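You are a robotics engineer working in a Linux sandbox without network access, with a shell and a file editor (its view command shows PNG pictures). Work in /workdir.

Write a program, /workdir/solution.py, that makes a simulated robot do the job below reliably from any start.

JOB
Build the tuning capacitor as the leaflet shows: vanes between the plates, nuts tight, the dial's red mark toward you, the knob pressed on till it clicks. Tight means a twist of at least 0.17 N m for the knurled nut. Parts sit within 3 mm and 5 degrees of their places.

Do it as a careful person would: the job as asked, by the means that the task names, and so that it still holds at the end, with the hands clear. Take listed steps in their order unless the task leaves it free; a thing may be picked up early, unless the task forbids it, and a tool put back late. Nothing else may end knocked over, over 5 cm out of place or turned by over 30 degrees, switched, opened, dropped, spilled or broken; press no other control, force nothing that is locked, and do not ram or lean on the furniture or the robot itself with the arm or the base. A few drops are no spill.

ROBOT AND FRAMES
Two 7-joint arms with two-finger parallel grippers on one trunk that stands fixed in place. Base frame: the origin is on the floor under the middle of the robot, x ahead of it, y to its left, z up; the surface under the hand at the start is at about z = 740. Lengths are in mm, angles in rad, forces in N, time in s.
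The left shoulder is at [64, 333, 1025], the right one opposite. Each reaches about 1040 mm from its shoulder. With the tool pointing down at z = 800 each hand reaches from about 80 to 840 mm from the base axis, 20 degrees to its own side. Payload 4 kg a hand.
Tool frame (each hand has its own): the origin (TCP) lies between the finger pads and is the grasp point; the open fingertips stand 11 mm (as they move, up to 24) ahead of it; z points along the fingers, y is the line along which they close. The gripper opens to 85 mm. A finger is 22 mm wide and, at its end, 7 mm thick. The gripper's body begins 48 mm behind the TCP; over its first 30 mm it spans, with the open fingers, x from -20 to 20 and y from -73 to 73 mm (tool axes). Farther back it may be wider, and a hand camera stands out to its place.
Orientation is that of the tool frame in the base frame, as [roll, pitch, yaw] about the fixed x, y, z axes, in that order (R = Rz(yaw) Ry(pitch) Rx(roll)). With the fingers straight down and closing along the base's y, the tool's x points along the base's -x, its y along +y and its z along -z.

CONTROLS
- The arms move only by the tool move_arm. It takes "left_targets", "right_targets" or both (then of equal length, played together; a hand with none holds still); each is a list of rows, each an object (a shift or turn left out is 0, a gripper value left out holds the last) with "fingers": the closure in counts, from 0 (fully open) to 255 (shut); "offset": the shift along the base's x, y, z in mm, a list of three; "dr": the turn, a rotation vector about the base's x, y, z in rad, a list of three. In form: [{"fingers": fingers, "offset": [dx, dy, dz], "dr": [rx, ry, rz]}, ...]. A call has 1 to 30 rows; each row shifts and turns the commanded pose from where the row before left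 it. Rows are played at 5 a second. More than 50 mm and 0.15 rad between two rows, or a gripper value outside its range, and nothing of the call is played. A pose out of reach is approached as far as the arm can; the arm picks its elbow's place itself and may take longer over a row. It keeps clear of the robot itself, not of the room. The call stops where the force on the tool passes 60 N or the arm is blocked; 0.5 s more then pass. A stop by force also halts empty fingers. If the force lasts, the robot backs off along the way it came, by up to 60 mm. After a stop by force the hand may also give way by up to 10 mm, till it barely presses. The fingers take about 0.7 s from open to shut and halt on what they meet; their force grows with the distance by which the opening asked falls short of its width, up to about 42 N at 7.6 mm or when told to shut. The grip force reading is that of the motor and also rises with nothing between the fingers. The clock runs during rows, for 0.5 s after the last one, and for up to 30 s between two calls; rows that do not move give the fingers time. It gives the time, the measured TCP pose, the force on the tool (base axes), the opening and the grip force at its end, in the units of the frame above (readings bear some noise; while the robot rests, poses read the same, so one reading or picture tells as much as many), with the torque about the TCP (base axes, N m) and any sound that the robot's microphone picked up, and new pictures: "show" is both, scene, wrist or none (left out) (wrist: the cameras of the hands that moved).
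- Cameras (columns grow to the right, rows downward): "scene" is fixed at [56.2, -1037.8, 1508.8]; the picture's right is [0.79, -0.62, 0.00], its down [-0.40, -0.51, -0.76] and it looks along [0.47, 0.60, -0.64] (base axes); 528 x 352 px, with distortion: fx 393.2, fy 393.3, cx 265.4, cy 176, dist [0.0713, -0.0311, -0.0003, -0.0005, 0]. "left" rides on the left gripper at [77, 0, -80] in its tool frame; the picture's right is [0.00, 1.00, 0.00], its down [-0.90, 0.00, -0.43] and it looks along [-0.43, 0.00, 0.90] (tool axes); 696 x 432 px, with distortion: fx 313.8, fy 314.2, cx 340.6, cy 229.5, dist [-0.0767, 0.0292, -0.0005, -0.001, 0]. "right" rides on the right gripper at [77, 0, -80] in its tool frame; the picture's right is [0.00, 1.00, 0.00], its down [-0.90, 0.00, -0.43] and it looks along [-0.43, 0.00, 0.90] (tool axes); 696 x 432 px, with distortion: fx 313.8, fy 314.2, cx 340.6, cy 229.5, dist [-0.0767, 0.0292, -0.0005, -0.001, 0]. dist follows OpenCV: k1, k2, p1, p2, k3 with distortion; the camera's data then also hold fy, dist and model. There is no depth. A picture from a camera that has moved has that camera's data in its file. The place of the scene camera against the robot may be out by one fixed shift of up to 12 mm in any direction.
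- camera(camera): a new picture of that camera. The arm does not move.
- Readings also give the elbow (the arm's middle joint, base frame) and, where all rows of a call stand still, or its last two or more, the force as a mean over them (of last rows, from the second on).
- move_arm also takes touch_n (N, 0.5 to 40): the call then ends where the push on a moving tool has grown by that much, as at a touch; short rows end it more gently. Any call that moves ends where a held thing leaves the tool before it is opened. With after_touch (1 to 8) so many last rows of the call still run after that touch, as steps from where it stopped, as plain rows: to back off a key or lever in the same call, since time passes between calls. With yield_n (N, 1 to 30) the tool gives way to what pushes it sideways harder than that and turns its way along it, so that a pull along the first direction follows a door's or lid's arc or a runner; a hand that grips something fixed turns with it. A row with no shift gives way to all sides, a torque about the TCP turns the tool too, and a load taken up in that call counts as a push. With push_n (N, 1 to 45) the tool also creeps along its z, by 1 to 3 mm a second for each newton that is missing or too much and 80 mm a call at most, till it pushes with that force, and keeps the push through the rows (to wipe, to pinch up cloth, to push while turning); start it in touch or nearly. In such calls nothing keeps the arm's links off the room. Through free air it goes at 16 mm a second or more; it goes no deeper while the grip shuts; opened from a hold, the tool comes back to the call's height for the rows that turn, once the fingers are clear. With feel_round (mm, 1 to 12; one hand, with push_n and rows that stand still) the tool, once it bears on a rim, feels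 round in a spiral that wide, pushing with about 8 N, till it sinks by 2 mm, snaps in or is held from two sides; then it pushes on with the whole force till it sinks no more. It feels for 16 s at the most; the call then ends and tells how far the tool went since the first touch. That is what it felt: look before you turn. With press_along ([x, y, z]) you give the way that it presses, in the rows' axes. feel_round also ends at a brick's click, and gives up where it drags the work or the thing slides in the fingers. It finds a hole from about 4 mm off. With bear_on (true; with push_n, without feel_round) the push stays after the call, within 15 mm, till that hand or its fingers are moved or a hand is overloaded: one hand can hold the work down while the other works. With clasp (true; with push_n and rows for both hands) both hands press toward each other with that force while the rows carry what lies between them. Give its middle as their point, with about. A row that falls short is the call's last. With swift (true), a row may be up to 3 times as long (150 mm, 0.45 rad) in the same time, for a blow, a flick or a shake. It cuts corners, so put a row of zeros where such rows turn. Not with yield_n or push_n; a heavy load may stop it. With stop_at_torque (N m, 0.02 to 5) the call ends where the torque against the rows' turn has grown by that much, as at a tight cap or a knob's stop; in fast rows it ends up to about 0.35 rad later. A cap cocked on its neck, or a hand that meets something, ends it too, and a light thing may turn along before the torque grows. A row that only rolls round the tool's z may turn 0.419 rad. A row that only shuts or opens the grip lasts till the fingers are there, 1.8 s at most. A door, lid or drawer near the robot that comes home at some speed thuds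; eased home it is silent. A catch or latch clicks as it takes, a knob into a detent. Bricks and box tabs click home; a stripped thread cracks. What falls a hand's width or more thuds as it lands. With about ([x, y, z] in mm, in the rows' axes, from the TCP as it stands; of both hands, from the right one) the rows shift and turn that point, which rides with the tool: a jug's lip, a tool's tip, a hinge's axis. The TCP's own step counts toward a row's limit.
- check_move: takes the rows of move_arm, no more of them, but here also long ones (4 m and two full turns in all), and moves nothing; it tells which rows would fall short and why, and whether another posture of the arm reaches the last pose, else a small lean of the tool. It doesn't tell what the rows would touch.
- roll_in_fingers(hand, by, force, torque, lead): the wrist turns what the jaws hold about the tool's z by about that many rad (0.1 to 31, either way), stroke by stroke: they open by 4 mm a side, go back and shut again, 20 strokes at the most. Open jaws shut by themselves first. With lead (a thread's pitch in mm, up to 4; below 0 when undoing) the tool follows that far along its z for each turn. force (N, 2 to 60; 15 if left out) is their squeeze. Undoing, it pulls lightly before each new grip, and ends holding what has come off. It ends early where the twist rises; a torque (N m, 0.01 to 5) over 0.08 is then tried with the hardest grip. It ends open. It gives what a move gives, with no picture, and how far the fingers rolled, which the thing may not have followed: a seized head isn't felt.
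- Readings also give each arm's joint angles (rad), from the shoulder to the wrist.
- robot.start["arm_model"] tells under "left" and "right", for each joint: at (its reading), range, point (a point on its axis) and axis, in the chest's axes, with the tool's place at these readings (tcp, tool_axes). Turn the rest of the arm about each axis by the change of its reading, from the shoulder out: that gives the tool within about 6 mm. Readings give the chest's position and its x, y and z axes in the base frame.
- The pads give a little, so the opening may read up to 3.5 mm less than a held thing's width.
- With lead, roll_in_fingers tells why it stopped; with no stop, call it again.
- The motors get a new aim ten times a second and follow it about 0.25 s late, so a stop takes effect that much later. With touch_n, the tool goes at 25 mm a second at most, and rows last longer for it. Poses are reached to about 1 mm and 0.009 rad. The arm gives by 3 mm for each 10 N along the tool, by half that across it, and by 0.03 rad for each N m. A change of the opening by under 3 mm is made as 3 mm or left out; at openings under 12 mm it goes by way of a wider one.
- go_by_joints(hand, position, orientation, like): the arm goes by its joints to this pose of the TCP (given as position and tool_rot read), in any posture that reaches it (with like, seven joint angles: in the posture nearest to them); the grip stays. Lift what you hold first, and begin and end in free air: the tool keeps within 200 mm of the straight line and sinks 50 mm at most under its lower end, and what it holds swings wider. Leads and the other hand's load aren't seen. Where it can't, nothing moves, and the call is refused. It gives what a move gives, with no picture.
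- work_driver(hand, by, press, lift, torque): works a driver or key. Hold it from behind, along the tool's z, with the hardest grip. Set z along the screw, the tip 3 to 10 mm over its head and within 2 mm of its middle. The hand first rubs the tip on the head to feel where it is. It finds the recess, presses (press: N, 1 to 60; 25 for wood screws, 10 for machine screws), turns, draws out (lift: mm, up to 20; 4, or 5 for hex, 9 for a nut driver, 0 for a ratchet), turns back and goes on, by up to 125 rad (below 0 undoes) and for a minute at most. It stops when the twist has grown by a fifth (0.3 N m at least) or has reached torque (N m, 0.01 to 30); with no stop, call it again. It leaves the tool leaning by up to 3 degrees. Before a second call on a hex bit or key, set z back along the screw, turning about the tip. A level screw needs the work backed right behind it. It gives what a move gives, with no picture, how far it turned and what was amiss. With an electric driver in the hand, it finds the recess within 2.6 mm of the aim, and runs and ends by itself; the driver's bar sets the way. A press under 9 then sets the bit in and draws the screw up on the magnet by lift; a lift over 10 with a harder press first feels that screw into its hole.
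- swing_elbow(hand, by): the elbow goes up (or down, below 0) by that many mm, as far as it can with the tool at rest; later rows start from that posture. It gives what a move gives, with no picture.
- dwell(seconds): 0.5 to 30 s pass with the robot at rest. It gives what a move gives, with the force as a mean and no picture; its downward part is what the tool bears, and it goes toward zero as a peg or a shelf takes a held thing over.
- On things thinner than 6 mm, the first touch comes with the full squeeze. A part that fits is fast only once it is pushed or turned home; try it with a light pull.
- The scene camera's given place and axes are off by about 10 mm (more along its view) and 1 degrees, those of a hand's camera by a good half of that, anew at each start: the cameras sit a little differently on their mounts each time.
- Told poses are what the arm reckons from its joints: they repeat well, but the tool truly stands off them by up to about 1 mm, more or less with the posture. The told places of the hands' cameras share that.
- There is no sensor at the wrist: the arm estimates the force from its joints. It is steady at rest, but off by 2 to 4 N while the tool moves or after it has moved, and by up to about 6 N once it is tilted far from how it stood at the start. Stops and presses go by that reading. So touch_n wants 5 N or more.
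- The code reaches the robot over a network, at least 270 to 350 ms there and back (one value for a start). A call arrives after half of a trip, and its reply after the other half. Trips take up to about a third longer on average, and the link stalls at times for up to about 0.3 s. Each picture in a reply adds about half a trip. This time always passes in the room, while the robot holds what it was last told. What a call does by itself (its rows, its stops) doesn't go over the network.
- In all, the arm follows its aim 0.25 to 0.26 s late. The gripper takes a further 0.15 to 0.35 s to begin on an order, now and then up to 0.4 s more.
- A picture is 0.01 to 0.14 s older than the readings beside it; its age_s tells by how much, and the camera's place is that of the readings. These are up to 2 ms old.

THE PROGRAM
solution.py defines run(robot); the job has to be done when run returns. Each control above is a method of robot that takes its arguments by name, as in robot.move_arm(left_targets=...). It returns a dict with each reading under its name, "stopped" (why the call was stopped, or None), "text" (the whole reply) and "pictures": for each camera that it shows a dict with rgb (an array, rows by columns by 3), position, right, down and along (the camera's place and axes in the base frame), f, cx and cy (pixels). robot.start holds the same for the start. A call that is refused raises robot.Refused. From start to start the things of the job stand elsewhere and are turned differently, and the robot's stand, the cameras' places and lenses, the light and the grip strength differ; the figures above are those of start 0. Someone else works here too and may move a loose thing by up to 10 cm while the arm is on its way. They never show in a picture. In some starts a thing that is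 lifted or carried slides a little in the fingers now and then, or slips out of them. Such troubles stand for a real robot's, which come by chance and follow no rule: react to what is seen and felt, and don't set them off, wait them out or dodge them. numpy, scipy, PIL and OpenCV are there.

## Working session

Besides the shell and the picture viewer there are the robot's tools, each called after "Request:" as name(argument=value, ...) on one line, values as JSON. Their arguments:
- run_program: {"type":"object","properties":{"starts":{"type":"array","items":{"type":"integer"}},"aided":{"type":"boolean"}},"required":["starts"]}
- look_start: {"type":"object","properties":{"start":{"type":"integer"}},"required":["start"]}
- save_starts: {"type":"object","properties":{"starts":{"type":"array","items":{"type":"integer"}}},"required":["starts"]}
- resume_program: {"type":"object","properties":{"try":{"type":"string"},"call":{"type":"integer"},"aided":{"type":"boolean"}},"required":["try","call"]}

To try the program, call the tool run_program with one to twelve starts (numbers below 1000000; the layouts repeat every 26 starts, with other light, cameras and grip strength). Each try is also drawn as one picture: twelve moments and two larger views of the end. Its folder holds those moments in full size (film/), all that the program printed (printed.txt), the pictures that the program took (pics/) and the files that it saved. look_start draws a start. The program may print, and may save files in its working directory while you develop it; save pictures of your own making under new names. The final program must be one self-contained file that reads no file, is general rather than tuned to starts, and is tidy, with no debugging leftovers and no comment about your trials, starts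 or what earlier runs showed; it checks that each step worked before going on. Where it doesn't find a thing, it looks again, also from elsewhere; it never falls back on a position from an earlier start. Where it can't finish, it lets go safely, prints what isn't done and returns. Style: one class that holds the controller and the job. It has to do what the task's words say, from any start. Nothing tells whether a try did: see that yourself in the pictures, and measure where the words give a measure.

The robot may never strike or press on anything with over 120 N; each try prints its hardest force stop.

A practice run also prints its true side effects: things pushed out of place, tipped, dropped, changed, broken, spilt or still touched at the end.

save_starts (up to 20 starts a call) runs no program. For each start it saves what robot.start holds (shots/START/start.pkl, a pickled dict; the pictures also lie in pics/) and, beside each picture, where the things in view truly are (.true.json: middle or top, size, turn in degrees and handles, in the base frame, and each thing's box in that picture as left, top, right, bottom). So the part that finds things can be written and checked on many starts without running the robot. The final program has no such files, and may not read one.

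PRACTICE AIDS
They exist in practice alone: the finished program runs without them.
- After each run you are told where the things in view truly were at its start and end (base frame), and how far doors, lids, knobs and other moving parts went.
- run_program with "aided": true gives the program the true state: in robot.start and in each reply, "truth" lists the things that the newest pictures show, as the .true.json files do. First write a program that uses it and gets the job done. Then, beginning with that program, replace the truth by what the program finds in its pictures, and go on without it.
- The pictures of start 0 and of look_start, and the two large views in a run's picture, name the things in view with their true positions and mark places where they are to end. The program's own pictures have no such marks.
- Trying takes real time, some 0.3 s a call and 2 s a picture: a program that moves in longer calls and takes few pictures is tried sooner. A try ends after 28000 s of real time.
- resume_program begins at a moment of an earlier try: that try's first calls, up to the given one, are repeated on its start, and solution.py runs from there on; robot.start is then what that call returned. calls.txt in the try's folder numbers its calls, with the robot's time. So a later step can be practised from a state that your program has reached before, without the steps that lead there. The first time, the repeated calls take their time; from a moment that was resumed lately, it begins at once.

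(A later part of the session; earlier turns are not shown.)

```bash
cd /workdir && cat src/20_vision.py src/30_detect.py
```

```text
    # ------------------------------------------------------------------ pictures

    def make_view(self, picture):
        """A picture that came with the last readings: the tool's pose, and colours relative to the blue bench."""
        self.tool[:3, :3] = self.camera_pose(picture)[:3, :3] @ self.told_mount[:3, :3].T
        rgb = picture["rgb"].astype(np.float32)
        logs = np.log(cv2.GaussianBlur(rgb, (0, 0), 0.7) + 6)
        warmth = logs[..., 0] - logs[..., 2]
        lit = logs[..., 1] > np.percentile(logs[..., 1], 30)
        warmth -= np.percentile(warmth[lit], 15) + 0.015
        bench = np.median(logs[..., 1][lit & (abs(warmth) < 0.05)])
        return SimpleNamespace(
            rgb=rgb, warmth=warmth, light=logs[..., 1] - bench, red=logs[..., 0] - logs[..., 1],
            tool=self.tool.copy(), opening=self.opening, focal=np.array([picture["f"], picture.get("fy", picture["f"])]),
            centre=np.array([picture["cx"], picture["cy"]]), dist=picture.get("dist", np.zeros(5)))

    @staticmethod
    def camera_pose(picture):
        u, _, v = np.linalg.svd(np.column_stack([picture["right"], picture["down"], picture["along"]]))
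        pose = np.eye(4)
        pose[:3, :3], pose[:3, 3] = u @ v, picture["position"]
        return pose

    def project(self, view, points, mount=None):
        """The pixels of points given in the base frame."""
        camera = view.tool @ (self.mount if mount is None else mount)
        local = (points - camera[:3, 3]) @ camera[:3, :3]
        x, y = (np.clip(local[..., i] / np.maximum(local[..., 2], 1), -1.6, 1.6) for i in (0, 1))
        k1, k2, p1, p2, k3 = view.dist
        r2 = x * x + y * y
        gain = 1 + r2 * (k1 + r2 * (k2 + r2 * k3))
        return view.centre + view.focal * np.stack([x * gain + 2 * p1 * x * y + p2 * (r2 + 2 * x * x),
                                                    y * gain + 2 * p2 * x * y + p1 * (r2 + 2 * y * y)], -1)

    @staticmethod
    def sample(image, pixels):
        """The image at a two-dimensional array of pixels."""
        return cv2.remap(image, pixels.astype(np.float32), None, cv2.INTER_CUBIC, borderMode=cv2.BORDER_REPLICATE)

    def in_sight(self, view, points, margin):
        """Which points lie within the picture and not behind the fingers."""
        pixels = self.project(view, points)
        height, width = view.warmth.shape
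        seen = (pixels.min(-1) > 5) & (pixels[..., 0] < width - 6) & (pixels[..., 1] < height - 6)
        eye = self.mount[:3, 3]
        rays = self.apply(np.linalg.inv(view.tool), points) - eye + 1e-9
        for low, high in self.gripper_boxes(view.opening):
            a, b = (low - margin - eye) / rays, (high + margin - eye) / rays
            enter, leave = np.minimum(a, b).max(-1), np.maximum(a, b).min(-1)
            seen &= (enter > leave) | (enter > 1) | (leave < 0)
        return seen

    def behind(self, view, points, kind, pose, margin):
        """Which points are hidden from the camera by a shape at this pose."""
        inverse = np.linalg.inv(pose)
        eye, local = self.apply(inverse @ view.tool, self.mount[:3, 3]), self.apply(inverse, points)
        rays = (eye - local + 1e-9) / np.linalg.norm(eye - local, axis=1)[:, None]
        nearest, hidden = -(local * rays).sum(1), np.zeros(len(points), bool)
        for (bottom, top, solids, cuts), (rim, _, _) in zip(SHAPES[kind], self.outlines[kind]):
            size = np.hypot(np.linalg.norm(rim, axis=1).max() + margin, top) + 1
            a, b = (bottom - local[:, 2]) / rays[:, 2], (top - local[:, 2]) / rays[:, 2]
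            enter = np.maximum(np.minimum(a, b), np.maximum(nearest - size, 0.5))
            leave = np.minimum(np.maximum(a, b), nearest + size)
            through = np.flatnonzero(leave > enter + 0.1)
            if len(through):
                steps = np.linspace(enter[through], leave[through], 2 + int((leave - enter)[through].max() / 2.5), axis=1)
                path = local[through, None] + steps[..., None] * rays[through, None]
                hidden[through] |= (self.distance(solids, cuts, path) < margin).any(1)
        return hidden

    # ------------------------------------------------------------------ fitting shapes to edges

    def model_edges(self, view, kind, pose, covers=()):
        """Points on the visible edges of a shape, with tangents and normals, in the shape's frame."""
        eye = self.apply(np.linalg.inv(pose) @ view.tool, self.mount[:3, 3])
        rows, on_side = [], self.quarters(pose) == 1
        for (bottom, top, solids, _), (points, normals, cut) in zip(SHAPES[kind], self.outlines[kind]):
            near, far = (top, bottom) if 2 * eye[2] > top + bottom else (bottom, top)
            flat = np.zeros((len(points), 1))
            rim = np.hstack([points, flat + near, normals[:, ::-1] * (-1, 1), flat, normals, flat])
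            if top - bottom < 12 or kind == "knob":
                rows.append(rim)
            flank = ((eye[:2] - points) * normals).sum(1) / (abs(eye[2] - near) + 1e-9) * (top - bottom)
            if kind in ("vane", "dial", "knob") or on_side:
                foot = rim[(flank > 1.5) & ~cut]
                foot[:, 2] = far
                rows.append(foot)
            if top - bottom >= (5 if on_side else 12):
                for x, y, half_x, half_y, radius in solids:
                    towards = (eye[:2] - (x, y)) / np.linalg.norm(eye[:2] - (x, y))
                    for side in (-1, 1):
                        out = side * np.array([-towards[1], towards[0]])
                        edge = (x, y) + np.sign(out) * (half_x, half_y) + radius * out
                        rows.append([(*edge, z, 0, 0, 1, *out, 0) for z in np.arange(bottom + 1.5, top - 1, 1.5)])
        rows = np.vstack(rows)
        points = self.apply(pose, rows[:, :3])
        clear = self.apply(pose, rows[:, :3] + 0.8 * rows[:, 6:])
        seen = self.in_sight(view, points, 1.0) & ~self.behind(view, clear, kind, pose, 0.3)
        for other, place in covers:
            seen &= ~self.behind(view, points, other, place, 1.5)
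        return rows[seen]

    def edge_pixels(self, view, pose, rows):
        """The pixels of model edge points and the edges' outward normals in the picture."""
        pixels, ahead, out = (self.project(view, self.apply(pose, rows[:, :3] + step))
                              for step in (0, 0.1 * rows[:, 3:6], 0.1 * rows[:, 6:]))
        normals = (ahead - pixels)[:, ::-1] * (1, -1)
        normals *= np.sign((normals * (out - pixels)).sum(1))[:, None]
        return pixels, normals / (np.linalg.norm(normals, axis=1)[:, None] + 1e-12)

    def find_edges(self, view, pose, rows, reach):
        """Searches across each model edge for the picture's edge, up to reach pixels either way."""
        pixels, normals = self.edge_pixels(view, pose, rows)
        steps = np.arange(-reach - 2, reach + 2.1, 0.5)
        across = pixels[:, None] + steps[:, None] * normals[:, None]
        along = (normals[:, ::-1] * (1, -1))[:, None]
        profile = sum(self.sample(view.rgb, across + k * along) for k in (-1, 0, 1)) / 3
        slope = cv2.filter2D(profile, -1, np.array([[-1, -4, -5, 0, 5, 4, 1]]) / 16.0)
        strength = np.linalg.norm(slope, axis=2)[:, 3:-3]
        steps, middle = steps[4:-4], strength[:, 1:-1]
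        peaks = (middle >= strength[:, :-2]) & (middle > strength[:, 2:])
        best = (np.sqrt(middle) * peaks * np.exp(-0.5 * (steps / reach) ** 2)).argmax(1)
        index = np.arange(len(rows))
        before, peak, after = (strength[index, best + k] for k in (0, 1, 2))
        shift = steps[best] + 0.25 * (after - before) / np.maximum(2 * peak - before - after, 1e-6)
        weight = peaks[index, best] * np.clip((peak - 3) / 12, 0, 1)
        return SimpleNamespace(view=view, points=rows[:, :3], normals=normals, weight=weight,
                               pixels=pixels + np.clip(shift, -reach, reach)[:, None] * normals)

    def edge_errors(self, edges, pose, mount=None):
        pixels = self.project(edges.view, self.apply(pose, edges.points), mount)
        return ((pixels - edges.pixels) * edges.normals).sum(1)

    def solve(self, errors, spread, start, scale):
        """Robust Gauss-Newton fit of errors (pixels, weights), each unknown held near zero by its spread."""
        spread, values = np.array(spread, float), np.array(start, float)
        free = np.flatnonzero(spread > 0)
        for _ in range(5):
            error, weight = errors(values)
            jacobian = np.array([(errors(values + 1e-4 * np.eye(len(values))[i])[0] - error) / 1e-4 for i in free])
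            weighted = jacobian * weight / (1 + (error / scale) ** 2)
            prior = 1 / spread[free] ** 2
            values[free] -= np.linalg.solve(weighted @ jacobian.T + np.diag(prior),
                                            weighted @ error + prior * values[free])
        return values

    def fit(self, view, kind, guess, spread, covers=(), reaches=(6, 4, 2.5, 2)):
        """Fits a shape to a picture.  Gives its pose and the share of its edges that were found there."""
        rest = self.rest(kind, self.quarters(guess))
        place, values = guess @ np.linalg.inv(rest), np.zeros(6)

        def placed(values):
            return place @ self.pose(values[:3], values[3:]) @ rest

        for reach in reaches:
            rows = self.model_edges(view, kind, placed(values), covers)
            if len(rows) < 15:
                return guess, 0.0
            edges = self.find_edges(view, placed(values), rows, reach)
            values = self.solve(lambda v: (self.edge_errors(edges, placed(v)), edges.weight),
                                spread, values, reach / 4)
        close = abs(self.edge_errors(edges, placed(values))) < 0.8
        return placed(values), float(np.mean(close & (edges.weight > 0.15)))

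    # ------------------------------------------------------------------ finding things on the bench

    @staticmethod
    def grid(centre, half, height, step=2.0):
        """A level square of points round a centre; rows run along x."""
        ticks = np.arange(-round(half / step), round(half / step) + 1) * step
        x, y = np.meshgrid(centre[0] + ticks, centre[1] + ticks, indexing="ij")
        return np.stack([x, y, np.full_like(x, height)], -1)

    def colours(self, view, points):
        """How far the picture shows something other than bench, and brass, at these points."""
        pixels = self.project(view, points)
        warmth, light = self.sample(view.warmth, pixels), self.sample(view.light, pixels)
        solid = np.maximum((warmth - 0.04) / 0.08, (-0.9 - light) / 0.3)
        return np.clip(solid, 0, 1), np.clip((warmth - 0.55) / 0.2, 0, 1)

    def footprint(self, kind, place, points):
        """Signed distance of points from a shape on a place, as seen from above."""
        local = self.apply(np.linalg.inv(place), points)
        return np.min([self.distance(solids, cuts, local) for _, _, solids, cuts in SHAPES[kind]], 0)

    def contrast(self, view, kind, points, masks):
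        """For each pair of masks slid over a grid: how well the first is filled by a part and the second by bench."""
        solid, brass = self.colours(view, points)
        filled = solid * {"vane": 0.85 + 0.15 * brass, "dial": 1, "jig": 1}.get(kind, 1 - brass)
        seen = self.in_sight(view, points, 4).astype(np.float32)
        if kind != "jig":
            on_jig = self.distance(*SHAPES["jig"][0][2:], self.apply(np.linalg.inv(self.jig), points)) < 3
            filled[on_jig], solid[on_jig] = 0.6, 0.2

        def mean(image, mask):
            mask = (mask / mask.sum()).astype(np.float32)
            known = cv2.matchTemplate(seen, mask, cv2.TM_CCORR)
            return cv2.matchTemplate(image * seen, mask, cv2.TM_CCORR) / np.maximum(known, 0.7)

        return np.array([mean(filled, inside) + mean(1 - solid, round_it) - 1 for inside, round_it in masks])

    def candidates(self, view, kind, centre, half):
        """Where a flat template of this kind matches the picture, best first."""
        level, size, gap, yaws = TEMPLATES[kind]
        yaws, square = np.radians(yaws), self.grid((0, 0), size, 0)
        away = [self.footprint(kind, self.pose(turn=(0, 0, yaw)), square) for yaw in yaws]
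        scores = self.contrast(view, kind, self.grid(centre, half + size, self.bench + level),
                               [(gaps < -0.5, (gaps > gap) & (gaps < gap + 5)) for gaps in away])
        best, turns, places = scores.max(0), yaws[scores.argmax(0)], self.grid(centre, half, self.bench)
        found = []
        while best.max() > 0.55 and len(found) < 12:
            cell = np.unravel_index(best.argmax(), best.shape)
            found.append(self.pose(places[cell], (0, 0, turns[cell])))
            best[np.linalg.norm(places - places[cell], axis=2) < 28] = 0
        return found

    def silhouette(self, view, kind, guess, slack):
        """Shifts a guess by up to slack to where its silhouette stands out best.  Gives (pose, score)."""
        size = TEMPLATES[kind][1] + 14
        points = self.grid(guess[:2, 3], size, self.bench)
        inside = self.behind(view, points.reshape(-1, 3), kind, guess, -0.5).reshape(points.shape[:2])
        gaps = 2 * cv2.distanceTransform((~inside).astype(np.uint8), cv2.DIST_L2, 5)
        scores = self.contrast(view, kind, self.grid(guess[:2, 3], size + slack, self.bench),
                               [(inside, (gaps > 4.2) & (gaps < 8.2))])[0]
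        cell = np.unravel_index(scores.argmax(), scores.shape)
        return self.pose(self.grid((0, 0), slack, 0)[cell]) @ guess, float(scores[cell])

    def rings(self, view, image, pose, height, radii, count=48):
        """An image's values on circles round a shape's axis, masked where they are out of sight."""
        angles = np.linspace(0, 2 * np.pi, count, endpoint=False)
        radius, angle = np.meshgrid(radii, angles, indexing="ij")
        points = self.apply(pose, np.stack([radius * np.cos(angle), radius * np.sin(angle), 0 * angle + height], -1))
        return np.ma.array(self.sample(image, self.project(view, points)), mask=~self.in_sight(view, points, 1))

    def red_mark(self, view, pose):
        """The dial's pose turned so that its red mark points along -x, or None if no mark shows."""
        red = self.rings(view, view.red, pose, 1.6, np.arange(13, 19.1, 1), 180)
        weight = np.clip((red - np.ma.median(red)).filled(0) - 0.25, 0, 0.25).sum(0)
        if weight.sum() < 3:
            return None
        angle = np.angle(np.sum(weight * np.exp(1j * np.linspace(0, 2 * np.pi, 180, endpoint=False))))
        return pose @ self.pose(turn=(0, 0, angle - np.pi))

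    def looks_right(self, view, kind, pose):
        """Tells the round parts and their faces apart: a nut has a hole, the knob a bright cap, the dial a mark."""
        quarters = self.quarters(pose)
        if kind == "dial":
            return (self.red_mark(view, pose) is None) == bool(quarters)
        if kind not in ROUND or quarters == 1:
            return True
        rings = [self.rings(view, view.light, pose, 0 if quarters else SHAPES[kind][-1][1], radii).compressed()
                 for radii in ((0.5, 1.2), (4.5, 6), (13, 14))]
        if not all(map(len, rings)):
            return False
        centre, face, rim = (np.percentile(ring, share) for ring, share in zip(rings, (50, 50, 25)))
        if kind == "nut":
            return centre < face - 0.4
        return face < min(rim + 0.3, -0.3) if quarters else rim < face - 0.4 < centre

    def match(self, view, kind, guess, leaning=False):
        """The part that lies about as a guess has it, or None.  A nut mirrors the bench, so its silhouette tells less."""
        quarters = self.quarters(guess)
        guess, score = self.silhouette(view, kind, guess, 10 if quarters or kind != "nut" else 0)
        marked = kind == "dial" and not quarters
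        if marked:
            guess = self.red_mark(view, guess)
        if score < 0.5 or guess is None:
            return None
        turn = 0.25 if quarters == 1 else 0.15 * (kind in ("plate", "vane", "bridge"))
        spread = (4, 4, 4, 0.2, 0.2, turn) if leaning else (4, 4, 0.3, 0, 0, turn)
        reaches = (8, 6, 4, 2.5, 2) if leaning else (6, 4, 2.5, 2)
        pose, quality = max((self.fit(view, kind, guess @ self.pose((0, 0, shift)), spread, self.assembly(), reaches)
                             for shift in ((-2.5, 0, 2.5) if quarters == 1 else (0,))), key=lambda fit: fit[1])
        if not self.looks_right(view, kind, pose) or self.quarters(pose) != quarters:
            return None
        score = self.silhouette(view, kind, pose, 0)[1]
        if (score < (0.55 if leaning or quarters == 1 else 0.7)
                or score + quality < (1.36 if kind in ROUND or leaning else 1.5)):
            return None
        return SimpleNamespace(kind=kind, pose=self.red_mark(view, pose) if marked else pose,
                               score=score + quality - 0.25 * leaning)

    def identify(self, view, kind, place):
        """The part of this kind that lies near a place, or None.  One that has fallen may lie any way up."""
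        def best(*parts):
            return max(filter(None, parts), key=lambda part: part.score, default=None)

        if kind not in self.upset:
            return self.match(view, kind, place)
        part = best(*(self.match(view, kind, place @ self.rest(kind, quarters)) for quarters in (0, 2)))
        if part and part.score > 1.7:
            return part
        if kind in ROUND:
            return best(part, *(self.match(view, kind, place @ self.pose(turn=(0, 0, yaw)) @ self.rest(kind, 1))
                                for yaw in np.radians(range(0, 360, 24))))
        for lean in ((0, 0), (0.2, 0), (-0.2, 0), (0, 0.45), (0, -0.45)):
            for quarters in (0, 2):
                guess = place @ self.pose(turn=(*lean, 0)) @ self.rest(kind, quarters)
                guess = self.shifted(guess, self.bench + 2 - self.surface(kind, guess)[:, 2].min())
                part = best(part, self.match(view, kind, guess, leaning=True))
        return part

    def assembly(self):
        return [("jig", self.jig)] + [(part.kind, part.pose) for part in self.fitted]

    def parts_in(self, view, centre, half):
        """The loose parts that a picture shows within a square of the bench."""
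        found = [self.identify(view, kind, place) for kind in COUNTS
                 for place in self.candidates(view, kind, centre, half)]
        return self.distinct(sorted(filter(None, found), key=lambda part: -part.score))

    def distinct(self, parts):
        """Keeps the first of the finds that overlap."""
        kept = []
        for part in parts:
            points = self.surface(part.kind, part.pose)
            if all(self.footprint(other.kind, self.place(other.kind, other.pose), points).min() > -4
                   for other in kept):
                kept.append(part)
        return kept
```

```bash
cd /workdir && cat src/40_move.py src/50_survey.py
```

```text
    # ------------------------------------------------------------------ moving

    def read(self, reply):
        self.reply = reply
        self.opening = reply["right_gripper_width"]
        self.tool = self.pose(reply["right_position"],
                              Rotation.from_euler("xyz", reply["right_tool_rot"]).as_rotvec())

    def look(self):
        self.play([{}], show="wrist")
        return self.make_view(self.reply["pictures"]["right"])

    def upright(self, position, yaw, lean=(0, 0)):
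        """A pose of the tool pointing down, turned about the vertical and then leaned."""
        return self.pose(position, (*lean, 0)) @ self.pose(turn=(0, 0, yaw)) @ DOWN

    def azimuth(self, pose):
        return np.arctan2(pose[1, 3] - self.shoulder[1], pose[0, 3] - self.shoulder[0])

    def coordinates(self, pose, wrist=0.0):
        """A tool pose as position, yaw and lean, with the yaw that the last joint reaches near this angle."""
        axis = np.cross((0, 0, -1), pose[:3, 2])
        lean = axis / np.sinc(np.arccos(min(1.0, -pose[2, 2])) / np.pi)
        lowest = self.azimuth(pose) + wrist
        yaw = lowest + (self.heading(self.pose(turn=-lean) @ pose) - lowest) % (2 * np.pi)
        return np.r_[pose[:3, 3], yaw, lean[:2]]

    def overreach(self, pose):
        return np.linalg.norm(self.apply(pose, (0, 0, -WRIST)) - self.shoulder) - REACH

    def reachable(self, pose, pivot=0.0):
        """The pose, leaned outward about a point pivot ahead of the TCP as far as the arm needs to reach it."""
        azimuth, point = self.azimuth(pose), self.apply(pose, (0, 0, pivot))
        step = self.pose(point, 0.01 * np.array([np.sin(azimuth), -np.cos(azimuth), 0])) @ self.pose(-point)
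        for _ in range(60):
            if self.overreach(pose) > 0:
                pose = step @ pose
        return pose

    def shifted(self, pose, up):
        return self.pose((0, 0, up)) @ pose

    def play(self, rows, **options):
        """Plays rows.  Tells whether they ran to their end; raises LookupError if the carried part is gone."""
        for first in range(0, len(rows), 30):
            self.read(self.robot.move_arm(right_targets=rows[first:first + 30], **options))
            if self.reply["stopped"]:
                self.aim = self.tool.copy()
                break
        if self.carried and ("left the tool" in (self.reply["stopped"] or "") or not self.holds(self.carried)):
            self.upset.add(self.carried.part.kind)
            self.carried, self.surveyed = None, False
            raise LookupError("the part slipped out of the fingers")
        return not self.reply["stopped"]

    def move(self, *targets, step=40, opening=None, free=True, **options):
        """Goes through poses along straight lines.  Tells whether it got to the last one.

        In free air the readings also correct what is known of the pose that the arm aims at.
        """
        here = self.coordinates(self.aim, self.reply["right_joint angles"][6])
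        last, rows = self.aim, []
        for target in targets:
            way = self.coordinates(target) - here
            turn = abs(way[3]) + np.linalg.norm(way[4:])
            count = int(np.ceil(max(np.linalg.norm(way[:3]) / step, turn / min(0.14, step / 100), 1)))
            for point in np.linspace(here, here + way, count + 1)[1:]:
                pose = self.upright(point[:3], point[3], point[4:])
                rows.append({"offset": (pose - last)[:3, 3].tolist(),
                             "dr": Rotation.from_matrix(pose[:3, :3] @ last[:3, :3].T).as_rotvec().tolist()})
                last = pose
            here = here + way
        if opening is not None:
            rows[0]["fingers"] = self.closure(opening)
        self.aim = last
        if not self.play(rows, **options):
            return False
        if free:
            error = np.linalg.inv(self.aim) @ self.tool
            shift, turn = error[:3, 3], Rotation.from_matrix(error[:3, :3]).as_rotvec()
            scatter = np.linalg.norm(shift) < 1.3 and np.linalg.norm(turn) < 0.03
            self.aim = self.aim @ self.pose(0.4 * shift, 0.6 * turn) if scatter else self.tool.copy()
        return True

    def travel(self, target, **options):
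        """Goes up, across above the jig's height, and down to a pose."""
        ends = [self.reachable(self.shifted(pose, max(0, self.bench + CRUISE - pose[2, 3])))
                for pose in (self.aim, target)]
        return self.move(*ends, self.reachable(target), **options)

    @staticmethod
    def closure(opening):
        return int(round(np.interp(opening, (0, 18.4, 28.1, 35.1, 52.2, 85), (255, 200, 170, 150, 100, 0))))

    def fingers(self, opening):
        self.play([{"fingers": self.closure(opening)}, {}, {}])

    def holds(self, grasp):
        return abs(self.opening - grasp.width) < 3.6

    def rise(self, height, step=15):
        """Goes straight up to this height of the TCP over the bench."""
        self.move(self.reachable(self.shifted(self.aim, max(0, self.bench + height - self.aim[2, 3]))), step=step)

    def let_go(self, width):
        self.carried = None
        self.fingers(width + 7)

    # ------------------------------------------------------------------ getting to know the bench

    def viewpoint(self, centre, yaw, span, lean=(0, 0)):
        """The tool pose that has a point in the middle of the picture, span away from the camera."""
        pose = self.upright((0, 0, 0), np.radians(yaw), np.radians(lean))
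        pose[:3, 3] = centre - self.apply(pose @ self.mount, (0, 0, span))
        return pose

    def jig_in(self, view, centre, half):
        """The jig's pose as one picture shows it, or None."""
        for guess in self.candidates(view, "jig", centre, half)[:3]:
            pose, quality = self.fit(view, "jig", guess, (5, 5, 5, 0.015, 0.015, 0.1))
            if quality > 0.4:
                return pose
        return None

    def find_jig(self):
        view = self.look()
        for side in (0, -150, 150, -300, 300, None):
            self.jig = self.jig_in(view, view.tool[:2, 3] + (100, 0), 300)
            if self.jig is not None or side is None:
                return self.jig is not None
            self.travel(self.upright(self.shoulder * (1, 1, 0) + (400, side - 100, self.bench + 280), np.pi / 2))
            view = self.look()

    def calibrate(self):
        """Looks at the jig from all round and finds both its pose and how the camera sits on the hand."""
        views, poses = [], []
        for yaw, span, lean in ((20, 330, (0, 0)), (90, 250, (0, 0)), (90, 290, (-24, 0)), (100, 290, (18, 0)),
                                (180, 270, (0, 0)), (270, 250, (0, 0)), (270, 290, (24, 0)), (260, 290, (-18, 0))):
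            self.travel(self.viewpoint(self.apply(self.jig, (8, 0, 15)), yaw, span, lean), opening=85)
            view = self.look()
            pose = self.jig_in(view, self.jig[:2, 3], 40)
            if pose is not None:
                views.append(view)
                poses.append(pose)
        return len(views) >= 5 and self.adjust(views, poses)

    def adjust(self, views, poses):
        """Fits the jig's pose and the camera's mount to all pictures at once.  Tells whether they agree."""
        level = self.pose((*np.mean(poses, 0)[:2, 3], self.bench), (0, 0, self.heading(np.mean(poses, 0))))

        def unpack(values):
            return level @ self.pose(values[:3], (0, 0, values[3])), self.told_mount @ self.pose(values[4:7], values[7:])

        def errors(values):
            jig, mount = unpack(values)
            return (np.concatenate([self.edge_errors(edges, jig, mount) for edges in found]),
                    np.concatenate([edges.weight for edges in found]) / 30)

        values = np.zeros(10)
        for reach, scale in ((2, 20), (3, 1), (2, 0.5)):
            found = [self.find_edges(view, pose, self.model_edges(view, "jig", pose), reach)
                     for view, pose in zip(views, poses)]
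            values = self.solve(errors, (20, 20, 5, 0.1, 8, 8, 8, 0.03, 0.03, 0.03), values, scale)
            self.jig, self.mount = unpack(values)
            poses = [self.jig] * len(views)
        self.bench = self.jig[2, 3]
        error, weight = errors(values)
        self.note("calibrated", len(views), values, self.jig, np.median(abs(error[weight > 0.01])))
        return np.median(abs(error[weight > 0.01])) < 0.6

    def missing(self):
        kinds = [part.kind for part in self.loose + self.fitted]
        return [kind for kind, count in COUNTS.items() if kinds.count(kind) < count]

    def survey(self):
        """Finds the loose parts round the jig, and whatever else stands on the bench."""
        self.loose, views = [], []
        stations = [(90, 0, 140), (90, 0, -30), (90, 0, -200), (90, 0, -370), (270, -20, -170), (270, -20, 60),
                    (270, -20, 290), (90, -140, 100), (90, -140, -100), (90, -140, -300)]
        for yaw, ahead, side in stations:
            station = self.upright((0, 0, 0), np.radians(yaw))
            station[:3, 3] = self.jig[:3, 3] + (ahead, side, 300) - self.apply(station, self.mount[:3, 3])
            self.travel(station, opening=85)
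            views.append(self.look())
            centre = self.apply(views[-1].tool @ self.mount, (0, 0, 330))
            found = self.loose + self.parts_in(views[-1], centre, 280)
            self.loose = self.distinct(sorted(found, key=lambda part: -part.score))
            if len(views) >= 4 and not self.missing():
                break
        self.upset.update(self.missing())
        self.map_clutter(views)
        self.surveyed = True
        self.note("survey", len(views), self.missing(), len(self.loose), [(p.kind, self.quarters(p.pose), p.score, self.place(p.kind, p.pose)) for p in self.loose if p.pose[2, 2] < 0.999 or p.pose[2, 3] > self.bench + 2])

    def map_clutter(self, views):
        """Takes what is neither bench nor part to rise from its edge as steeply as the leaflet does."""
        points = self.grid(self.jig[:2, 3], 520, self.bench, 4.0)
        covered = np.ones(points.shape[:2], bool)
        for view in views:
            covered &= (self.colours(view, points)[0] > 0.5) | ~self.in_sight(view, points, 4)
        for kind, pose in [("jig", self.jig)] + [(part.kind, part.pose) for part in self.loose]:
            covered &= self.footprint(kind, self.place(kind, pose), points) > 6
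        covered = cv2.morphologyEx(covered.astype(np.uint8), cv2.MORPH_OPEN, np.ones((4, 4), np.uint8))
        points[..., 2] += 6 + 2.1 * 4 * cv2.distanceTransform(covered, cv2.DIST_L2, 5)
        self.clutter = points[covered > 0]
```

```bash
cd /workdir && cat src/60_pick.py
```

```text
    # ------------------------------------------------------------------ picking

    def obstacles(self, but=None):
        things = self.assembly() + [(part.kind, part.pose) for part in self.loose if part is not but]
        return np.vstack([self.clutter] + [self.surface(kind, pose) for kind, pose in things])

    def clearance(self, tool, opening, points):
        """How near the hand comes to these points on its way down to a pose."""
        local = self.apply(np.linalg.inv(tool), points)
        local = local[np.hypot(local[:, 0], local[:, 1]) < 125, None]
        low, high = np.vstack([self.gripper_boxes(opening), BODY]).transpose(1, 0, 2)
        return float(np.maximum((local - high).max(-1), (low - local)[..., :2].max(-1)).min(initial=50))

    def symmetric(self, part):
        """Whether a part looks the same however it is turned on the bench."""
        return (part.kind, self.quarters(part.pose)) in (("nut", 0), ("nut", 2), ("knob", 0), ("knob", 2), ("dial", 2))

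    def grasp(self, part, points, any_way=False):
        """The best pose of the tool for taking a part, with its clearance, lean and merit.

        Unless any way will do, the fingers close along an upright part's x, so that they pass the posts later.
        """
        quarters, options = self.quarters(part.pose), []
        x, y, tip, width = (UPSET_GRIPS if quarters else GRIPS)[part.kind]
        if self.symmetric(part):
            ways = [(spin, 1, 0 if quarters else 90) for spin in range(0, 360, 10)]
        elif quarters:
            ways = [(0, side, yaw) for side in (1, -1) for yaw in (0, 180)]
        else:
            turns = (0,) if x or y else range(-90, 90, 10) if any_way else range(-20, 21, 10)
            ways = [(0, side, 90 * side + turn) for side in (1, -1) for turn in turns]
        for spin, side, yaw in ways:
            place = self.place(part.kind, part.pose) @ self.pose(turn=(0, 0, np.radians(spin)))
            square = place @ self.upright((x, side * y, tip + self.tip_length(width)), np.radians(yaw))
            wrist = self.coordinates(square)[3] - self.azimuth(square)
            tool = self.reachable(square, self.tip_length(width))
            tool = self.shifted(tool, max(0, tip - self.lowest(np.linalg.inv(place) @ tool, width + 9),
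                                          self.bench + 1.2 - self.lowest(tool, width + 9)))
            room = self.clearance(tool, width + 9, points)
            merit = (min(room, 7) - 80 * abs(tool[:3, 1] @ place[:3, 2]) - 0.02 * abs(yaw % 180 - 90)
                     - 0.1 * (side < 0) - 0.1 * abs(np.cos(wrist)))
            if 0.5 < wrist < 2 * np.pi - 0.5:
                options.append(SimpleNamespace(part=part, pose=place @ self.rest(part.kind, quarters), tool=tool,
                                               width=width, room=room, lean=np.hypot(*tool[:2, 2]), merit=merit))
        return max(options, key=lambda option: option.merit)

    def plan(self, part):
        """The grasp for fitting a part, or else one that will do for bringing it to a better place."""
        points = self.obstacles(part)
        grasp, other = self.grasp(part, points), self.grasp(part, points, any_way=True)
        fit = grasp.lean < 0.015 and not self.quarters(part.pose)
        grasp.direct, other.direct = True, False
        return grasp if fit and (grasp.room > 1.5 or other.room < grasp.room + 1) else other

    def choose(self, kind):
        """The grasp of the part to take next: upright, with room round it, and near the jig before the stack grows."""
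        return max((self.plan(part) for part in self.loose if part.kind == kind), default=None,
                   key=lambda grasp: min(grasp.room, 4) - 5 * self.quarters(grasp.pose)
                   - np.linalg.norm((grasp.pose - self.jig)[:2, 3]) / 100)

    def approach(self, grasp):
        """Goes above a part and looks again.  Gives the part as it lies now, or None if it is gone."""
        part = grasp.part
        if not self.travel(self.shifted(grasp.tool, 45), opening=grasp.width + 9):
            return None
        view = self.look()
        fresh = self.identify(view, part.kind, self.level(self.place(part.kind, part.pose)))
        others = [other for other in self.loose if other is not part]
        self.loose = self.distinct([fresh] * bool(fresh) + self.parts_in(view, part.pose[:2, 3], 120) + others)
        if len(self.loose) <= len(others):
            self.clutter = np.vstack([self.clutter, self.surface(part.kind, part.pose)])
        self.note("approach", part.kind, part.pose, fresh and fresh.pose, fresh and fresh.score, grasp.room, grasp.lean, len(self.loose))
        return fresh

    def take(self, grasp):
        """Grips a part, notes its pose in the tool frame and lifts it a little.  Tells whether it has it."""
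        part, grasp.held = grasp.part, None
        self.move(self.reachable(grasp.tool @ self.pose((0, 0, -26))))
        if self.move(grasp.tool @ self.pose((0, 0, -8)), step=5, touch_n=8):
            if self.move(grasp.tool, step=3, touch_n=8):
                grasp.held = np.linalg.inv(self.tool) @ grasp.pose
                self.fingers(0)
        self.note("take", part.kind, grasp.held, self.opening, np.linalg.inv(grasp.tool) @ self.tool)
        if grasp.held is not None and self.holds(grasp):
            self.carried = grasp
            self.loose = [other for other in self.loose if other is not part]
        else:
            self.fingers(grasp.width + 9)
        self.move(self.reachable(self.shifted(self.aim, 25)), step=10)
        return self.carried is not None

    def free_place(self, part):
        """A place within easy reach with bare bench round it, as near to the part as may be."""
        places = self.grid(self.jig[:2, 3], 400, self.bench, 20.0).reshape(-1, 3)
        places = places[abs(np.linalg.norm((places - self.shoulder)[:, :2], axis=1) - 510) < 150]
        room = cKDTree(self.obstacles(part)[:, :2]).query(places[:, :2])[0]
        room = np.minimum(room, np.linalg.norm(places - self.jig[:3, 3], axis=1) - 80)
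        best = places[np.argmax(np.minimum(room, 70) - np.linalg.norm(places - part.pose[:3, 3], axis=1) / 20)]
        return self.pose(best, (0, 0, self.heading(part.pose)))

    def set_down(self):
        """Puts the carried part on a free place of the bench, an overturned one where it can be tipped."""
        grasp, part = self.carried, self.carried.part
        quarters, part.pose = self.quarters(grasp.pose), self.tool @ grasp.held
        place = self.tipping_place(part) if quarters else self.free_place(part)
        part.pose = place @ self.rest(part.kind, quarters)
        tool = part.pose @ np.linalg.inv(grasp.held)
        if self.travel(self.shifted(tool, 60)):
            self.move(self.shifted(tool, 0.3), step=3, touch_n=12)
        self.note("set down", part.kind, place, np.linalg.inv(tool) @ self.tool)
        self.let_go(grasp.width)
        self.rise(70)
        self.loose.append(part)

    def make_room(self):
        """Moves aside any part that the finished stack would keep the fingers from."""
        stack = np.vstack([self.surface(kind, self.jig @ self.pose(seat)) for kind, seat in STEPS[:11]])
        for _ in range(4):
            hemmed = [part for part in self.loose if self.grasp(part, stack).room < 3
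                      and (part.kind not in ("plate", "vane") or part.pose[2, 2] < 0.99)]
            if not hemmed:
                return
            part = self.approach(self.plan(hemmed[0]))
            if part and self.take(self.plan(part)):
                self.set_down()

    def pick(self, kind):
        """Takes a part of this kind, upright and gripped as it is to be fitted."""
        surveys = 0
        for _ in range(24):
            grasp = self.choose(kind)
            if grasp is None:
                surveys += 1
                if surveys > 3:
                    break
                self.survey()
                continue
            part = self.approach(grasp)
            if part is None or (self.quarters(part.pose) and self.tip_over(part)):
                continue
            grasp = self.plan(part)
            if np.linalg.norm((grasp.tool - self.aim)[:2, 3]) > 20 or (grasp.tool[:3, 0] @ self.aim[:3, 0]) < 0.85:
                continue
            if self.take(grasp):
                if grasp.direct:
                    return grasp
                self.set_down()
        raise RuntimeError(f"no {kind} could be found and picked up")

    # ------------------------------------------------------------------ righting parts that have fallen over

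    def columns(self, but):
        """The obstacles, thinned out and filled in down to the bench."""
        tops = np.unique(np.round(self.obstacles(but) / (5, 5, 2)), axis=0) * (5, 5, 2)
        tops = tops[np.linalg.norm((tops - self.shoulder)[:, :2], axis=1) < 800]
        points = np.vstack([tops - (0, 0, depth) for depth in range(0, 300, 14)])
        return points[(points[:, 2] > self.bench) & (points[:, 2] < self.bench + 260)]

    def tipping(self, part, place, points):
        """The grasp that tips an overturned part on this place toward upright, and the pose for letting it go."""
        kind, (_, y, tip, width), (lead, forth, back) = part.kind, UPSET_GRIPS[part.kind], TIPPING[part.kind]
        pose = place @ self.rest(kind, self.quarters(part.pose))
        frame = place @ self.pose(turn=(0, 0, np.pi * (kind in ("plate", "vane"))))
        turn = frame @ self.pose(turn=(0, -forth - back, 0)) @ np.linalg.inv(frame)
        landing = place @ self.pose(np.linalg.inv(place)[:3, :3] @ frame[:3, 0] * (0 if kind in ROUND else -22))
        near = points[np.linalg.norm(points[:, :2] - place[:2, 3], axis=1) < 110]
        bare = min(self.footprint(kind, where, near).min(initial=50) for where in (place, landing)) - 5
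        options = []
        for side in {y, -y}:
            tool = (frame @ self.pose((lead, side, tip), (0, forth, 0)) @ self.upright((0, 0, 0), np.pi)
                    @ self.pose((-11, 0, -self.tip_length(width))))
            low = min(self.surface(kind, turn @ pose)[:, 2].min(), self.lowest(turn @ tool, width) - 1.5)
            leave = self.shifted(turn @ tool, self.bench - low)
            away = self.pose(-40 * frame[:3, 0]) @ leave
            out = (tool[:3, 3] - self.shoulder)[:2]
            easy = 350 < np.linalg.norm(out) < 590 and abs(out @ frame[:2, 0]) < 0.45 * np.linalg.norm(out)
            room = -np.inf
            if easy and bare > 0:
                room = min(bare, *(self.clearance(hand, width + 9, points) for hand in (tool, leave, away)))
            options.append(SimpleNamespace(part=part, pose=pose, tool=tool, width=width, room=room,
                                           leave=leave, away=away, landing=landing))
        return max(options, key=lambda option: option.room)

    def crosswise(self, position):
        """Places at a position whose x lies about across the arm's reach."""
        azimuth = self.azimuth(self.pose(position))
        return [self.pose(position, (0, 0, azimuth + np.radians(yaw))) for yaw in (90, 270, 105, 255, 75, 285)]

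    def tipping_place(self, part):
        """The nearest place with room for tipping a part, or else the roomiest."""
        points, best = self.columns(part), (-np.inf, self.free_place(part))
        spots = self.grid(self.jig[:2, 3], 420, self.bench, 30.0).reshape(-1, 3)
        spots = spots[(abs(np.linalg.norm((spots - self.shoulder)[:, :2], axis=1) - 470) < 90)
                      & (cKDTree(points[:, :2]).query(spots[:, :2])[0] > 45)]
        for spot in sorted(spots, key=lambda spot: np.linalg.norm(spot - part.pose[:3, 3])):
            for place in self.crosswise(spot):
                best = max(best, (self.tipping(part, place, points).room, place), key=lambda option: option[0])
            if best[0] > 12:
                break
        self.note("tipping place", *best)
        return best[1]

    def tip_over(self, part):
        """Tips an overturned part toward upright where it lies.  Tells whether there was room to try."""
        place, points = self.place(part.kind, part.pose), self.columns(part)
        places = self.crosswise(self.level(place)[:3, 3]) if self.symmetric(part) else [self.level(place)]
        grasp = max((self.tipping(part, where, points) for where in places), key=lambda option: min(option.room, 12))
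        self.note("tip over", part.kind, self.quarters(part.pose), place, grasp.room)
        if grasp.room < 3 or place[2, 2] < 0.995 or place[2, 3] > self.bench + 3:
            return False
        self.travel(self.shifted(grasp.tool, 50))
        if self.take(grasp):
            self.move(self.shifted(grasp.tool, 70), self.shifted(grasp.leave, 70), self.shifted(grasp.leave, 20))
            self.move(grasp.leave, step=2, touch_n=8)
            self.note("tipped", np.linalg.inv(grasp.leave) @ self.tool, self.reply["right_joint angles"], self.reply["right_elbow"])
            self.let_go(grasp.width + 2)
            if part.kind not in ROUND:
                self.move(self.pose((grasp.away - grasp.leave)[:3, 3]) @ self.aim, step=4)
            part.pose = grasp.landing @ self.rest(part.kind, self.quarters(part.pose) - 1 if part.kind in ROUND else 0)
            self.loose.append(part)
        self.rise(CRUISE)
        return True
```

```bash
cd /workdir && cat src/70_fit.py src/80_job.py; cat dev.py tail_a.py tail_f.py build.py
```

```text
    # ------------------------------------------------------------------ fitting the parts

    def in_hand(self, view, kind, held):
        """The held part's pose in the tool frame as a picture shows it, or None if it has slid in the fingers."""
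        turn = 0 if kind in ROUND else 0.06
        spread = (1, 1, 1, 0.06, 0.04, 0.02) if kind in ("plate", "bridge") else (1, 1, 0.15, 0.01, 0.01, turn)
        pose, quality = self.fit(view, kind, view.tool @ held, spread, self.assembly()[:1])
        seen = np.linalg.inv(view.tool) @ pose
        self.note("in hand", kind, quality, np.linalg.inv(held) @ seen)
        return seen if quality > 0.47 and np.linalg.norm((seen - held)[:2, 3]) < 1.8 else None

    def jig_behind(self, view, kind, held):
        """The jig's pose as this picture shows it, past the held part and the stack."""
        covers = self.assembly()[1:] + [(kind, view.tool @ held)]
        pose, quality = self.fit(view, "jig", self.jig, (0.3, 0.3, 0, 0, 0, 0.002), covers, reaches=(2.5, 2))
        self.note("jig", quality, np.linalg.inv(self.jig) @ pose)
        return pose if quality > 0.4 else self.jig

    def height(self, held):
        return (self.tool @ held)[2, 3] - self.bench

    def circle(self, radius):
        """Bears down lightly and goes round in a small spiral, so that a caught hole finds its post."""
        turns = np.arange(1, 25)
        radii = radius * np.minimum(np.minimum(turns / 12 + 0.2, 1), (24 - turns) / 2)
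        offsets = np.column_stack([radii * np.cos(0.85 * turns), radii * np.sin(0.85 * turns), -0.7 - turns / 24])
        self.move(*(self.pose(offset) @ self.aim for offset in offsets), free=False)

    def lower(self, held, goal, enough, step, touch, radii):
        """Lowers the held part toward a height, easing it past what it catches on.  Tells whether it got low enough."""
        for radius in (*radii, None):
            self.move(self.shifted(self.aim, self.bench + goal - (self.aim @ held)[2, 3]),
                      step=step, touch_n=touch, free=False)
            self.note("lowered", np.linalg.inv(self.jig) @ self.tool @ held)
            if self.height(held) < enough or radius is None:
                break
            self.circle(radius)
            self.aim[2, 3] = self.tool[2, 3]
        return self.height(held) < enough

    def thread(self, kind, held, seat, wary):
        """Sets the held part on its post or shaft.  Gives its pose in the tool frame, or None.

        It is looked at beside the jig, above it and once it is on; if wary, a part that has slid is given up.
        """
        def over(jig, gap):
            return jig @ self.pose((*seat[:2], ENTRY[kind] + gap)) @ np.linalg.inv(held)

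        def check():
            view = self.look()
            seen = self.in_hand(view, kind, held)
            return view, held if seen is None and not wary else seen

        way = (self.tool - over(self.jig, 0))[:3, 3] * (1, 1, 0)
        self.travel(self.pose(110 * way / np.linalg.norm(way)) @ over(self.jig, 15))
        held = check()[1]
        if held is None:
            return None
        self.travel(over(self.jig, 15))
        for _ in range(2):
            self.move(over(self.jig, 8), step=20)
            view, held = check()
            if held is None:
                return None
            jig = self.jig_behind(view, kind, held)
            self.move(over(jig, 5), step=5)
            self.move(over(jig, 1.5), step=3)
            self.note("aligned", np.linalg.inv(over(jig, 1.5)) @ self.tool)
            if self.lower(held, *THREADED[kind], 1.5, 6, (0.9, 1.4, 2)) and check()[1] is not None:
                self.move(self.pose((*(self.tool - self.aim)[:2, 3], 0)) @ self.aim, free=False)
                return held
            self.move(self.shifted(self.aim, ENTRY[kind] + 6 - self.height(held)), step=5)
        return None

    def slide_down(self, kind, held, seat):
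        """Lowers a threaded part as near to its seat as the stack lets the fingers and the jig the palm go."""
        gap, lowest_tool = (5, 48) if kind == "plate" else (1, 59)
        goal = max(seat[2] + gap, lowest_tool - held[2, 3])
        self.lower(held, goal, goal + 2, 4, 12, (0.6, 0.9))
        self.let_go(GRIPS[kind][3])
        self.rise(145)
        return True

    def roll(self, axis, angle, torque):
        """Turns a nut and brings the open fingers back round it.  Tells whether the twist rose to the torque."""
        self.carried = None
        self.read(self.robot.roll_in_fingers(hand="right", by=angle, force=30, torque=torque, lead=0.8))
        tight = "rose to" in (self.reply["stopped"] or "")
        self.aim = self.tool.copy()
        self.move(self.upright((*axis, self.bench + 109), self.heading(self.tool)), step=3, opening=36, free=False)
        return tight

    def screw_down(self, kind, held, seat):
        """Runs a nut down its thread, tightens it, and gives it what more the grip can."""
        axis = self.tool[:2, 3]
        tight = any(self.roll(axis, 7.8, torque) for torque in [0.22] * 8 + [0.19] * 2)
        if tight:
            self.roll(axis, 1.5, 0.3)
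        self.rise(145)
        return tight

    def press_home(self, kind, held, seat):
        """Presses on the knob with the shut fingertips, harder each time, until it clicks."""
        above = self.jig @ self.upright((0, 0, 141), np.pi / 2)
        self.let_go(GRIPS[kind][3])
        self.rise(145)
        self.fingers(0)
        for force in (26, 34, 44):
            self.move(above, step=5)
            self.move(self.shifted(above, -8), step=1.5, touch_n=6, free=False)
            self.play([{}] * 12, push_n=force)
            self.note("pressed", force, self.tool[2, 3] - self.bench, self.reply["right_contact_force"])
            self.aim, clicked = self.tool.copy(), bool(self.reply.get("heard"))
            if clicked:
                break
        self.move(self.shifted(above, 20), step=10)
        self.fingers(50)
        return clicked

    def seated(self, kind, seat):
        """Whether a picture shows the part at its seat."""
        view, place = self.look(), self.jig @ self.pose(seat)
        pose, quality = self.fit(view, kind, place, (0.5, 0.5, 2, 0.03, 0.03, 0 if kind in ROUND else 0.05),
                                 self.assembly(), reaches=(3, 2, 2))
        self.note("seated", kind, quality, np.linalg.inv(place) @ pose)
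        return quality > 0.45 and np.linalg.norm((pose - place)[:3, 3]) < 3

    # ------------------------------------------------------------------ the job

    def fit_part(self, kind, seat):
        """Does one of the leaflet's steps."""
        finish = {"nut": self.screw_down, "knob": self.press_home}.get(kind, self.slide_down)
        refusals = 0
        for _ in range(9):
            try:
                if not self.surveyed:
                    self.survey()
                    self.make_room()
                held = self.thread(kind, self.pick(kind).held, seat, wary=refusals < 3)
                if held is None:
                    self.note("PUT BACK", kind)
                    refusals += 1
                    self.upset.add(kind)
                    self.rise(CRUISE + 50)
                    self.set_down()
                    continue
                done = finish(kind, held, seat)
            except LookupError as trouble:
                self.note("LOST", trouble)
                continue
            if done and self.seated(kind, seat):
                self.fitted.append(SimpleNamespace(kind=kind, pose=self.jig @ self.pose(seat)))
                return
            raise RuntimeError(f"the {kind} is not home")
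        raise RuntimeError(f"the {kind} could not be fitted")

    def build(self):
        self.robot.move_arm(left_targets=[{"offset": [0, 36, 0]}] * 5)
        if not (self.find_jig() and self.calibrate()):
            raise RuntimeError("the jig was not found")
        for kind, seat in STEPS:
            self.fit_part(kind, seat)
import pickle, time, traceback
np.set_printoptions(suppress=True, linewidth=220, precision=2)
def pv(T): return np.r_[T[:3,3].round(2),np.degrees(Rotation.from_matrix(T[:3,:3]).as_rotvec()).round(2)]
def fm(w):
    if isinstance(w,np.ndarray): return '['+' '.join('%.2f'%x for x in (pv(w) if w.shape==(4,4) else w.ravel()))+']'
    if isinstance(w,(list,tuple)): return '('+' '.join(fm(x) for x in w)+')'
    if isinstance(w,float): return '%.2f'%w
    return str(w)
class Counter:
    def __init__(s,robot,n=0): s.r=robot; s.n=n
    def __getattr__(s,k):
        f=getattr(s.r,k)
        if k in('start','Refused'): return f
        def g(**kw):
            s.n+=1; return f(**kw)
        return g
class Dev(Builder):
    @property
    def calls(self): return self.robot.n
    def note(self,*w):
        open('log.txt','a').write(' '.join(['[%d t%.0f]'%(self.calls,self.reply['t'])]+[fm(x) for x in w])+'\n')
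    def read(self,r):
        super().read(r)
        if hasattr(self,'aim'):
            x=[l for l in r['text'].split('\n') if not l.startswith(('left_','right_','chest','t:','right joints','left joints','stopped:'))]
            x=[l for l in x if l.strip()]
            x=[l for l in x if l!=r['stopped']]; st=(r['stopped'] or '').replace("the force on the tool changed by as much as was asked; the commanded pose now lies on the row's line, as far along as the tool got",'TOUCH').replace(' (right hand)','')
            if st or x: self.note('   >',st,x,'F',r['right_contact_force'],'w',self.opening,'at',self.tool[:3,3]-(0,0,self.bench))
    def state(self): return {k:v for k,v in self.__dict__.items() if k not in('robot','reply','outlines')}
    def make_view(self,pic):
        pickle.dump((pic,{k:v for k,v in self.reply.items() if k!='pictures'},{k:v for k,v in self.state().items() if k!='clutter'}),open('v%03d.pkl'%self.calls,'wb'))
        return super().make_view(pic)
    def save(self): pickle.dump(self.state(),open('state%d.pkl'%self.calls,'wb'))
    def fit_part(self,kind,seat):
        self.save(); self.note('== step',len(self.fitted),kind)
        super().fit_part(kind,seat)
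def load(robot,f):
    import re
    b=Dev.__new__(Dev); b.robot=Counter(robot,int(re.findall(r'\d+',f)[-1]))
    b.__dict__.update(pickle.load(open('/workdir/runs/'+f,'rb')))
    b.outlines={k:[b.outline(s,c) for _,_,s,c in L] for k,L in SHAPES.items()}
    b.__dict__.setdefault('upset',set()); b.__dict__.setdefault('surveyed',True)
    b.read(robot.start)
    return b
def guard(b,f):
    try: f(); print('DONE',b.calls)
    except Exception as e:
        b.note('FAILED',traceback.format_exc()); print('FAILED step',len(b.fitted),'call',b.calls,repr(e)); b.save()
def run(robot):
    b=Dev(Counter(robot))
    guard(b,b.build)
class Flip(Dev):
    def flip(self,kind):
        inv=np.linalg.inv
        g=self.pick(kind); part=g.part; x,y,tip,width=GRIPS[kind]
        if kind in ROUND:
            part.pose=self.tool@g.held; pl=self.free_place(part); a=self.reply['t']*7
            T=self.upright((*pl[:2,3],self.bench+110),self.coordinates(self.tool)[3],(.6*np.cos(a),.6*np.sin(a)))
            self.travel(self.reachable(T)); self.carried=None; self.fingers(85); self.rise(CRUISE); return
        fake=SimpleNamespace(kind='plate',pose=self.level(self.tool)@self.rest('plate',2))
        frame=self.tipping_place(fake); place=frame@self.pose(turn=(0,0,np.pi/2))
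        tool=place@inv(g.held); self.travel(self.shifted(tool,30)); self.move(self.shifted(tool,.3),step=3,touch_n=12); self.let_go(width); self.rise(70)
        part.pose=place; self.loose.append(part)
        part=self.approach(self.plan(part)); place=part.pose; frame=place@self.pose(turn=(0,0,-np.pi/2))
        gp=self.apply(inv(frame)@place,(x,-26 if kind in('plate','bridge') else 0,0))
        if kind=='bridge': gp[1]=1; width=22
        tool=frame@self.pose((gp[0]+2,gp[1],tip),(0,.72,0))@self.upright((0,0,0),np.pi)@self.pose((-11,0,-self.tip_length(width)))
        turn=frame@self.pose(turn=(0,-.72-1.22,0))@inv(frame)
        low=min(self.surface(kind,turn@place)[:,2].min(),self.lowest(turn@tool,width)-1.5); leave=self.shifted(turn@tool,self.bench-low)
        g=SimpleNamespace(part=part,pose=place,tool=tool,width=width)
        self.travel(self.shifted(tool,50),opening=width+9)
        if self.take(g):
            self.move(self.shifted(tool,110),self.shifted(leave,50),self.shifted(leave,15)); self.move(leave,step=2,touch_n=8); self.let_go(width+4)
            self.move(self.pose(-70*frame[:3,0])@self.aim,step=6)
        self.rise(CRUISE)
    def fit_part(self,kind,seat):
        n=len(self.fitted); h=int(abs(self.robot.start['right_position'][1])*10)%2
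        if n in ((9,11,13,15) if h else (10,12,14,15)):
            try: self.flip(kind)
            except LookupError: pass
            self.note('FLIPPED',kind); self.upset.add(kind); self.surveyed=False
        super().fit_part(kind,seat)
def run(robot):
    b=Flip(Counter(robot))
    guard(b,b.build)
import glob,sys,os
# build.py [dev-tail]  -> solution.py ; always writes core.py for offline use
fs=sorted(glob.glob('src/[0-9]*.py'))
txt=''
for f in fs:
    t=open(f).read()
    if f.endswith('10_geom.py') and not os.path.exists('src/05_init.py'): txt+='class Builder:\n'
    txt+=t
open('core.py','w').write(txt)
if len(sys.argv)>1:
    if sys.argv[1]!='final': txt+='\n\n'+''.join(open(a).read() for a in sys.argv[1:])
    open('solution.py','w').write(txt)
```

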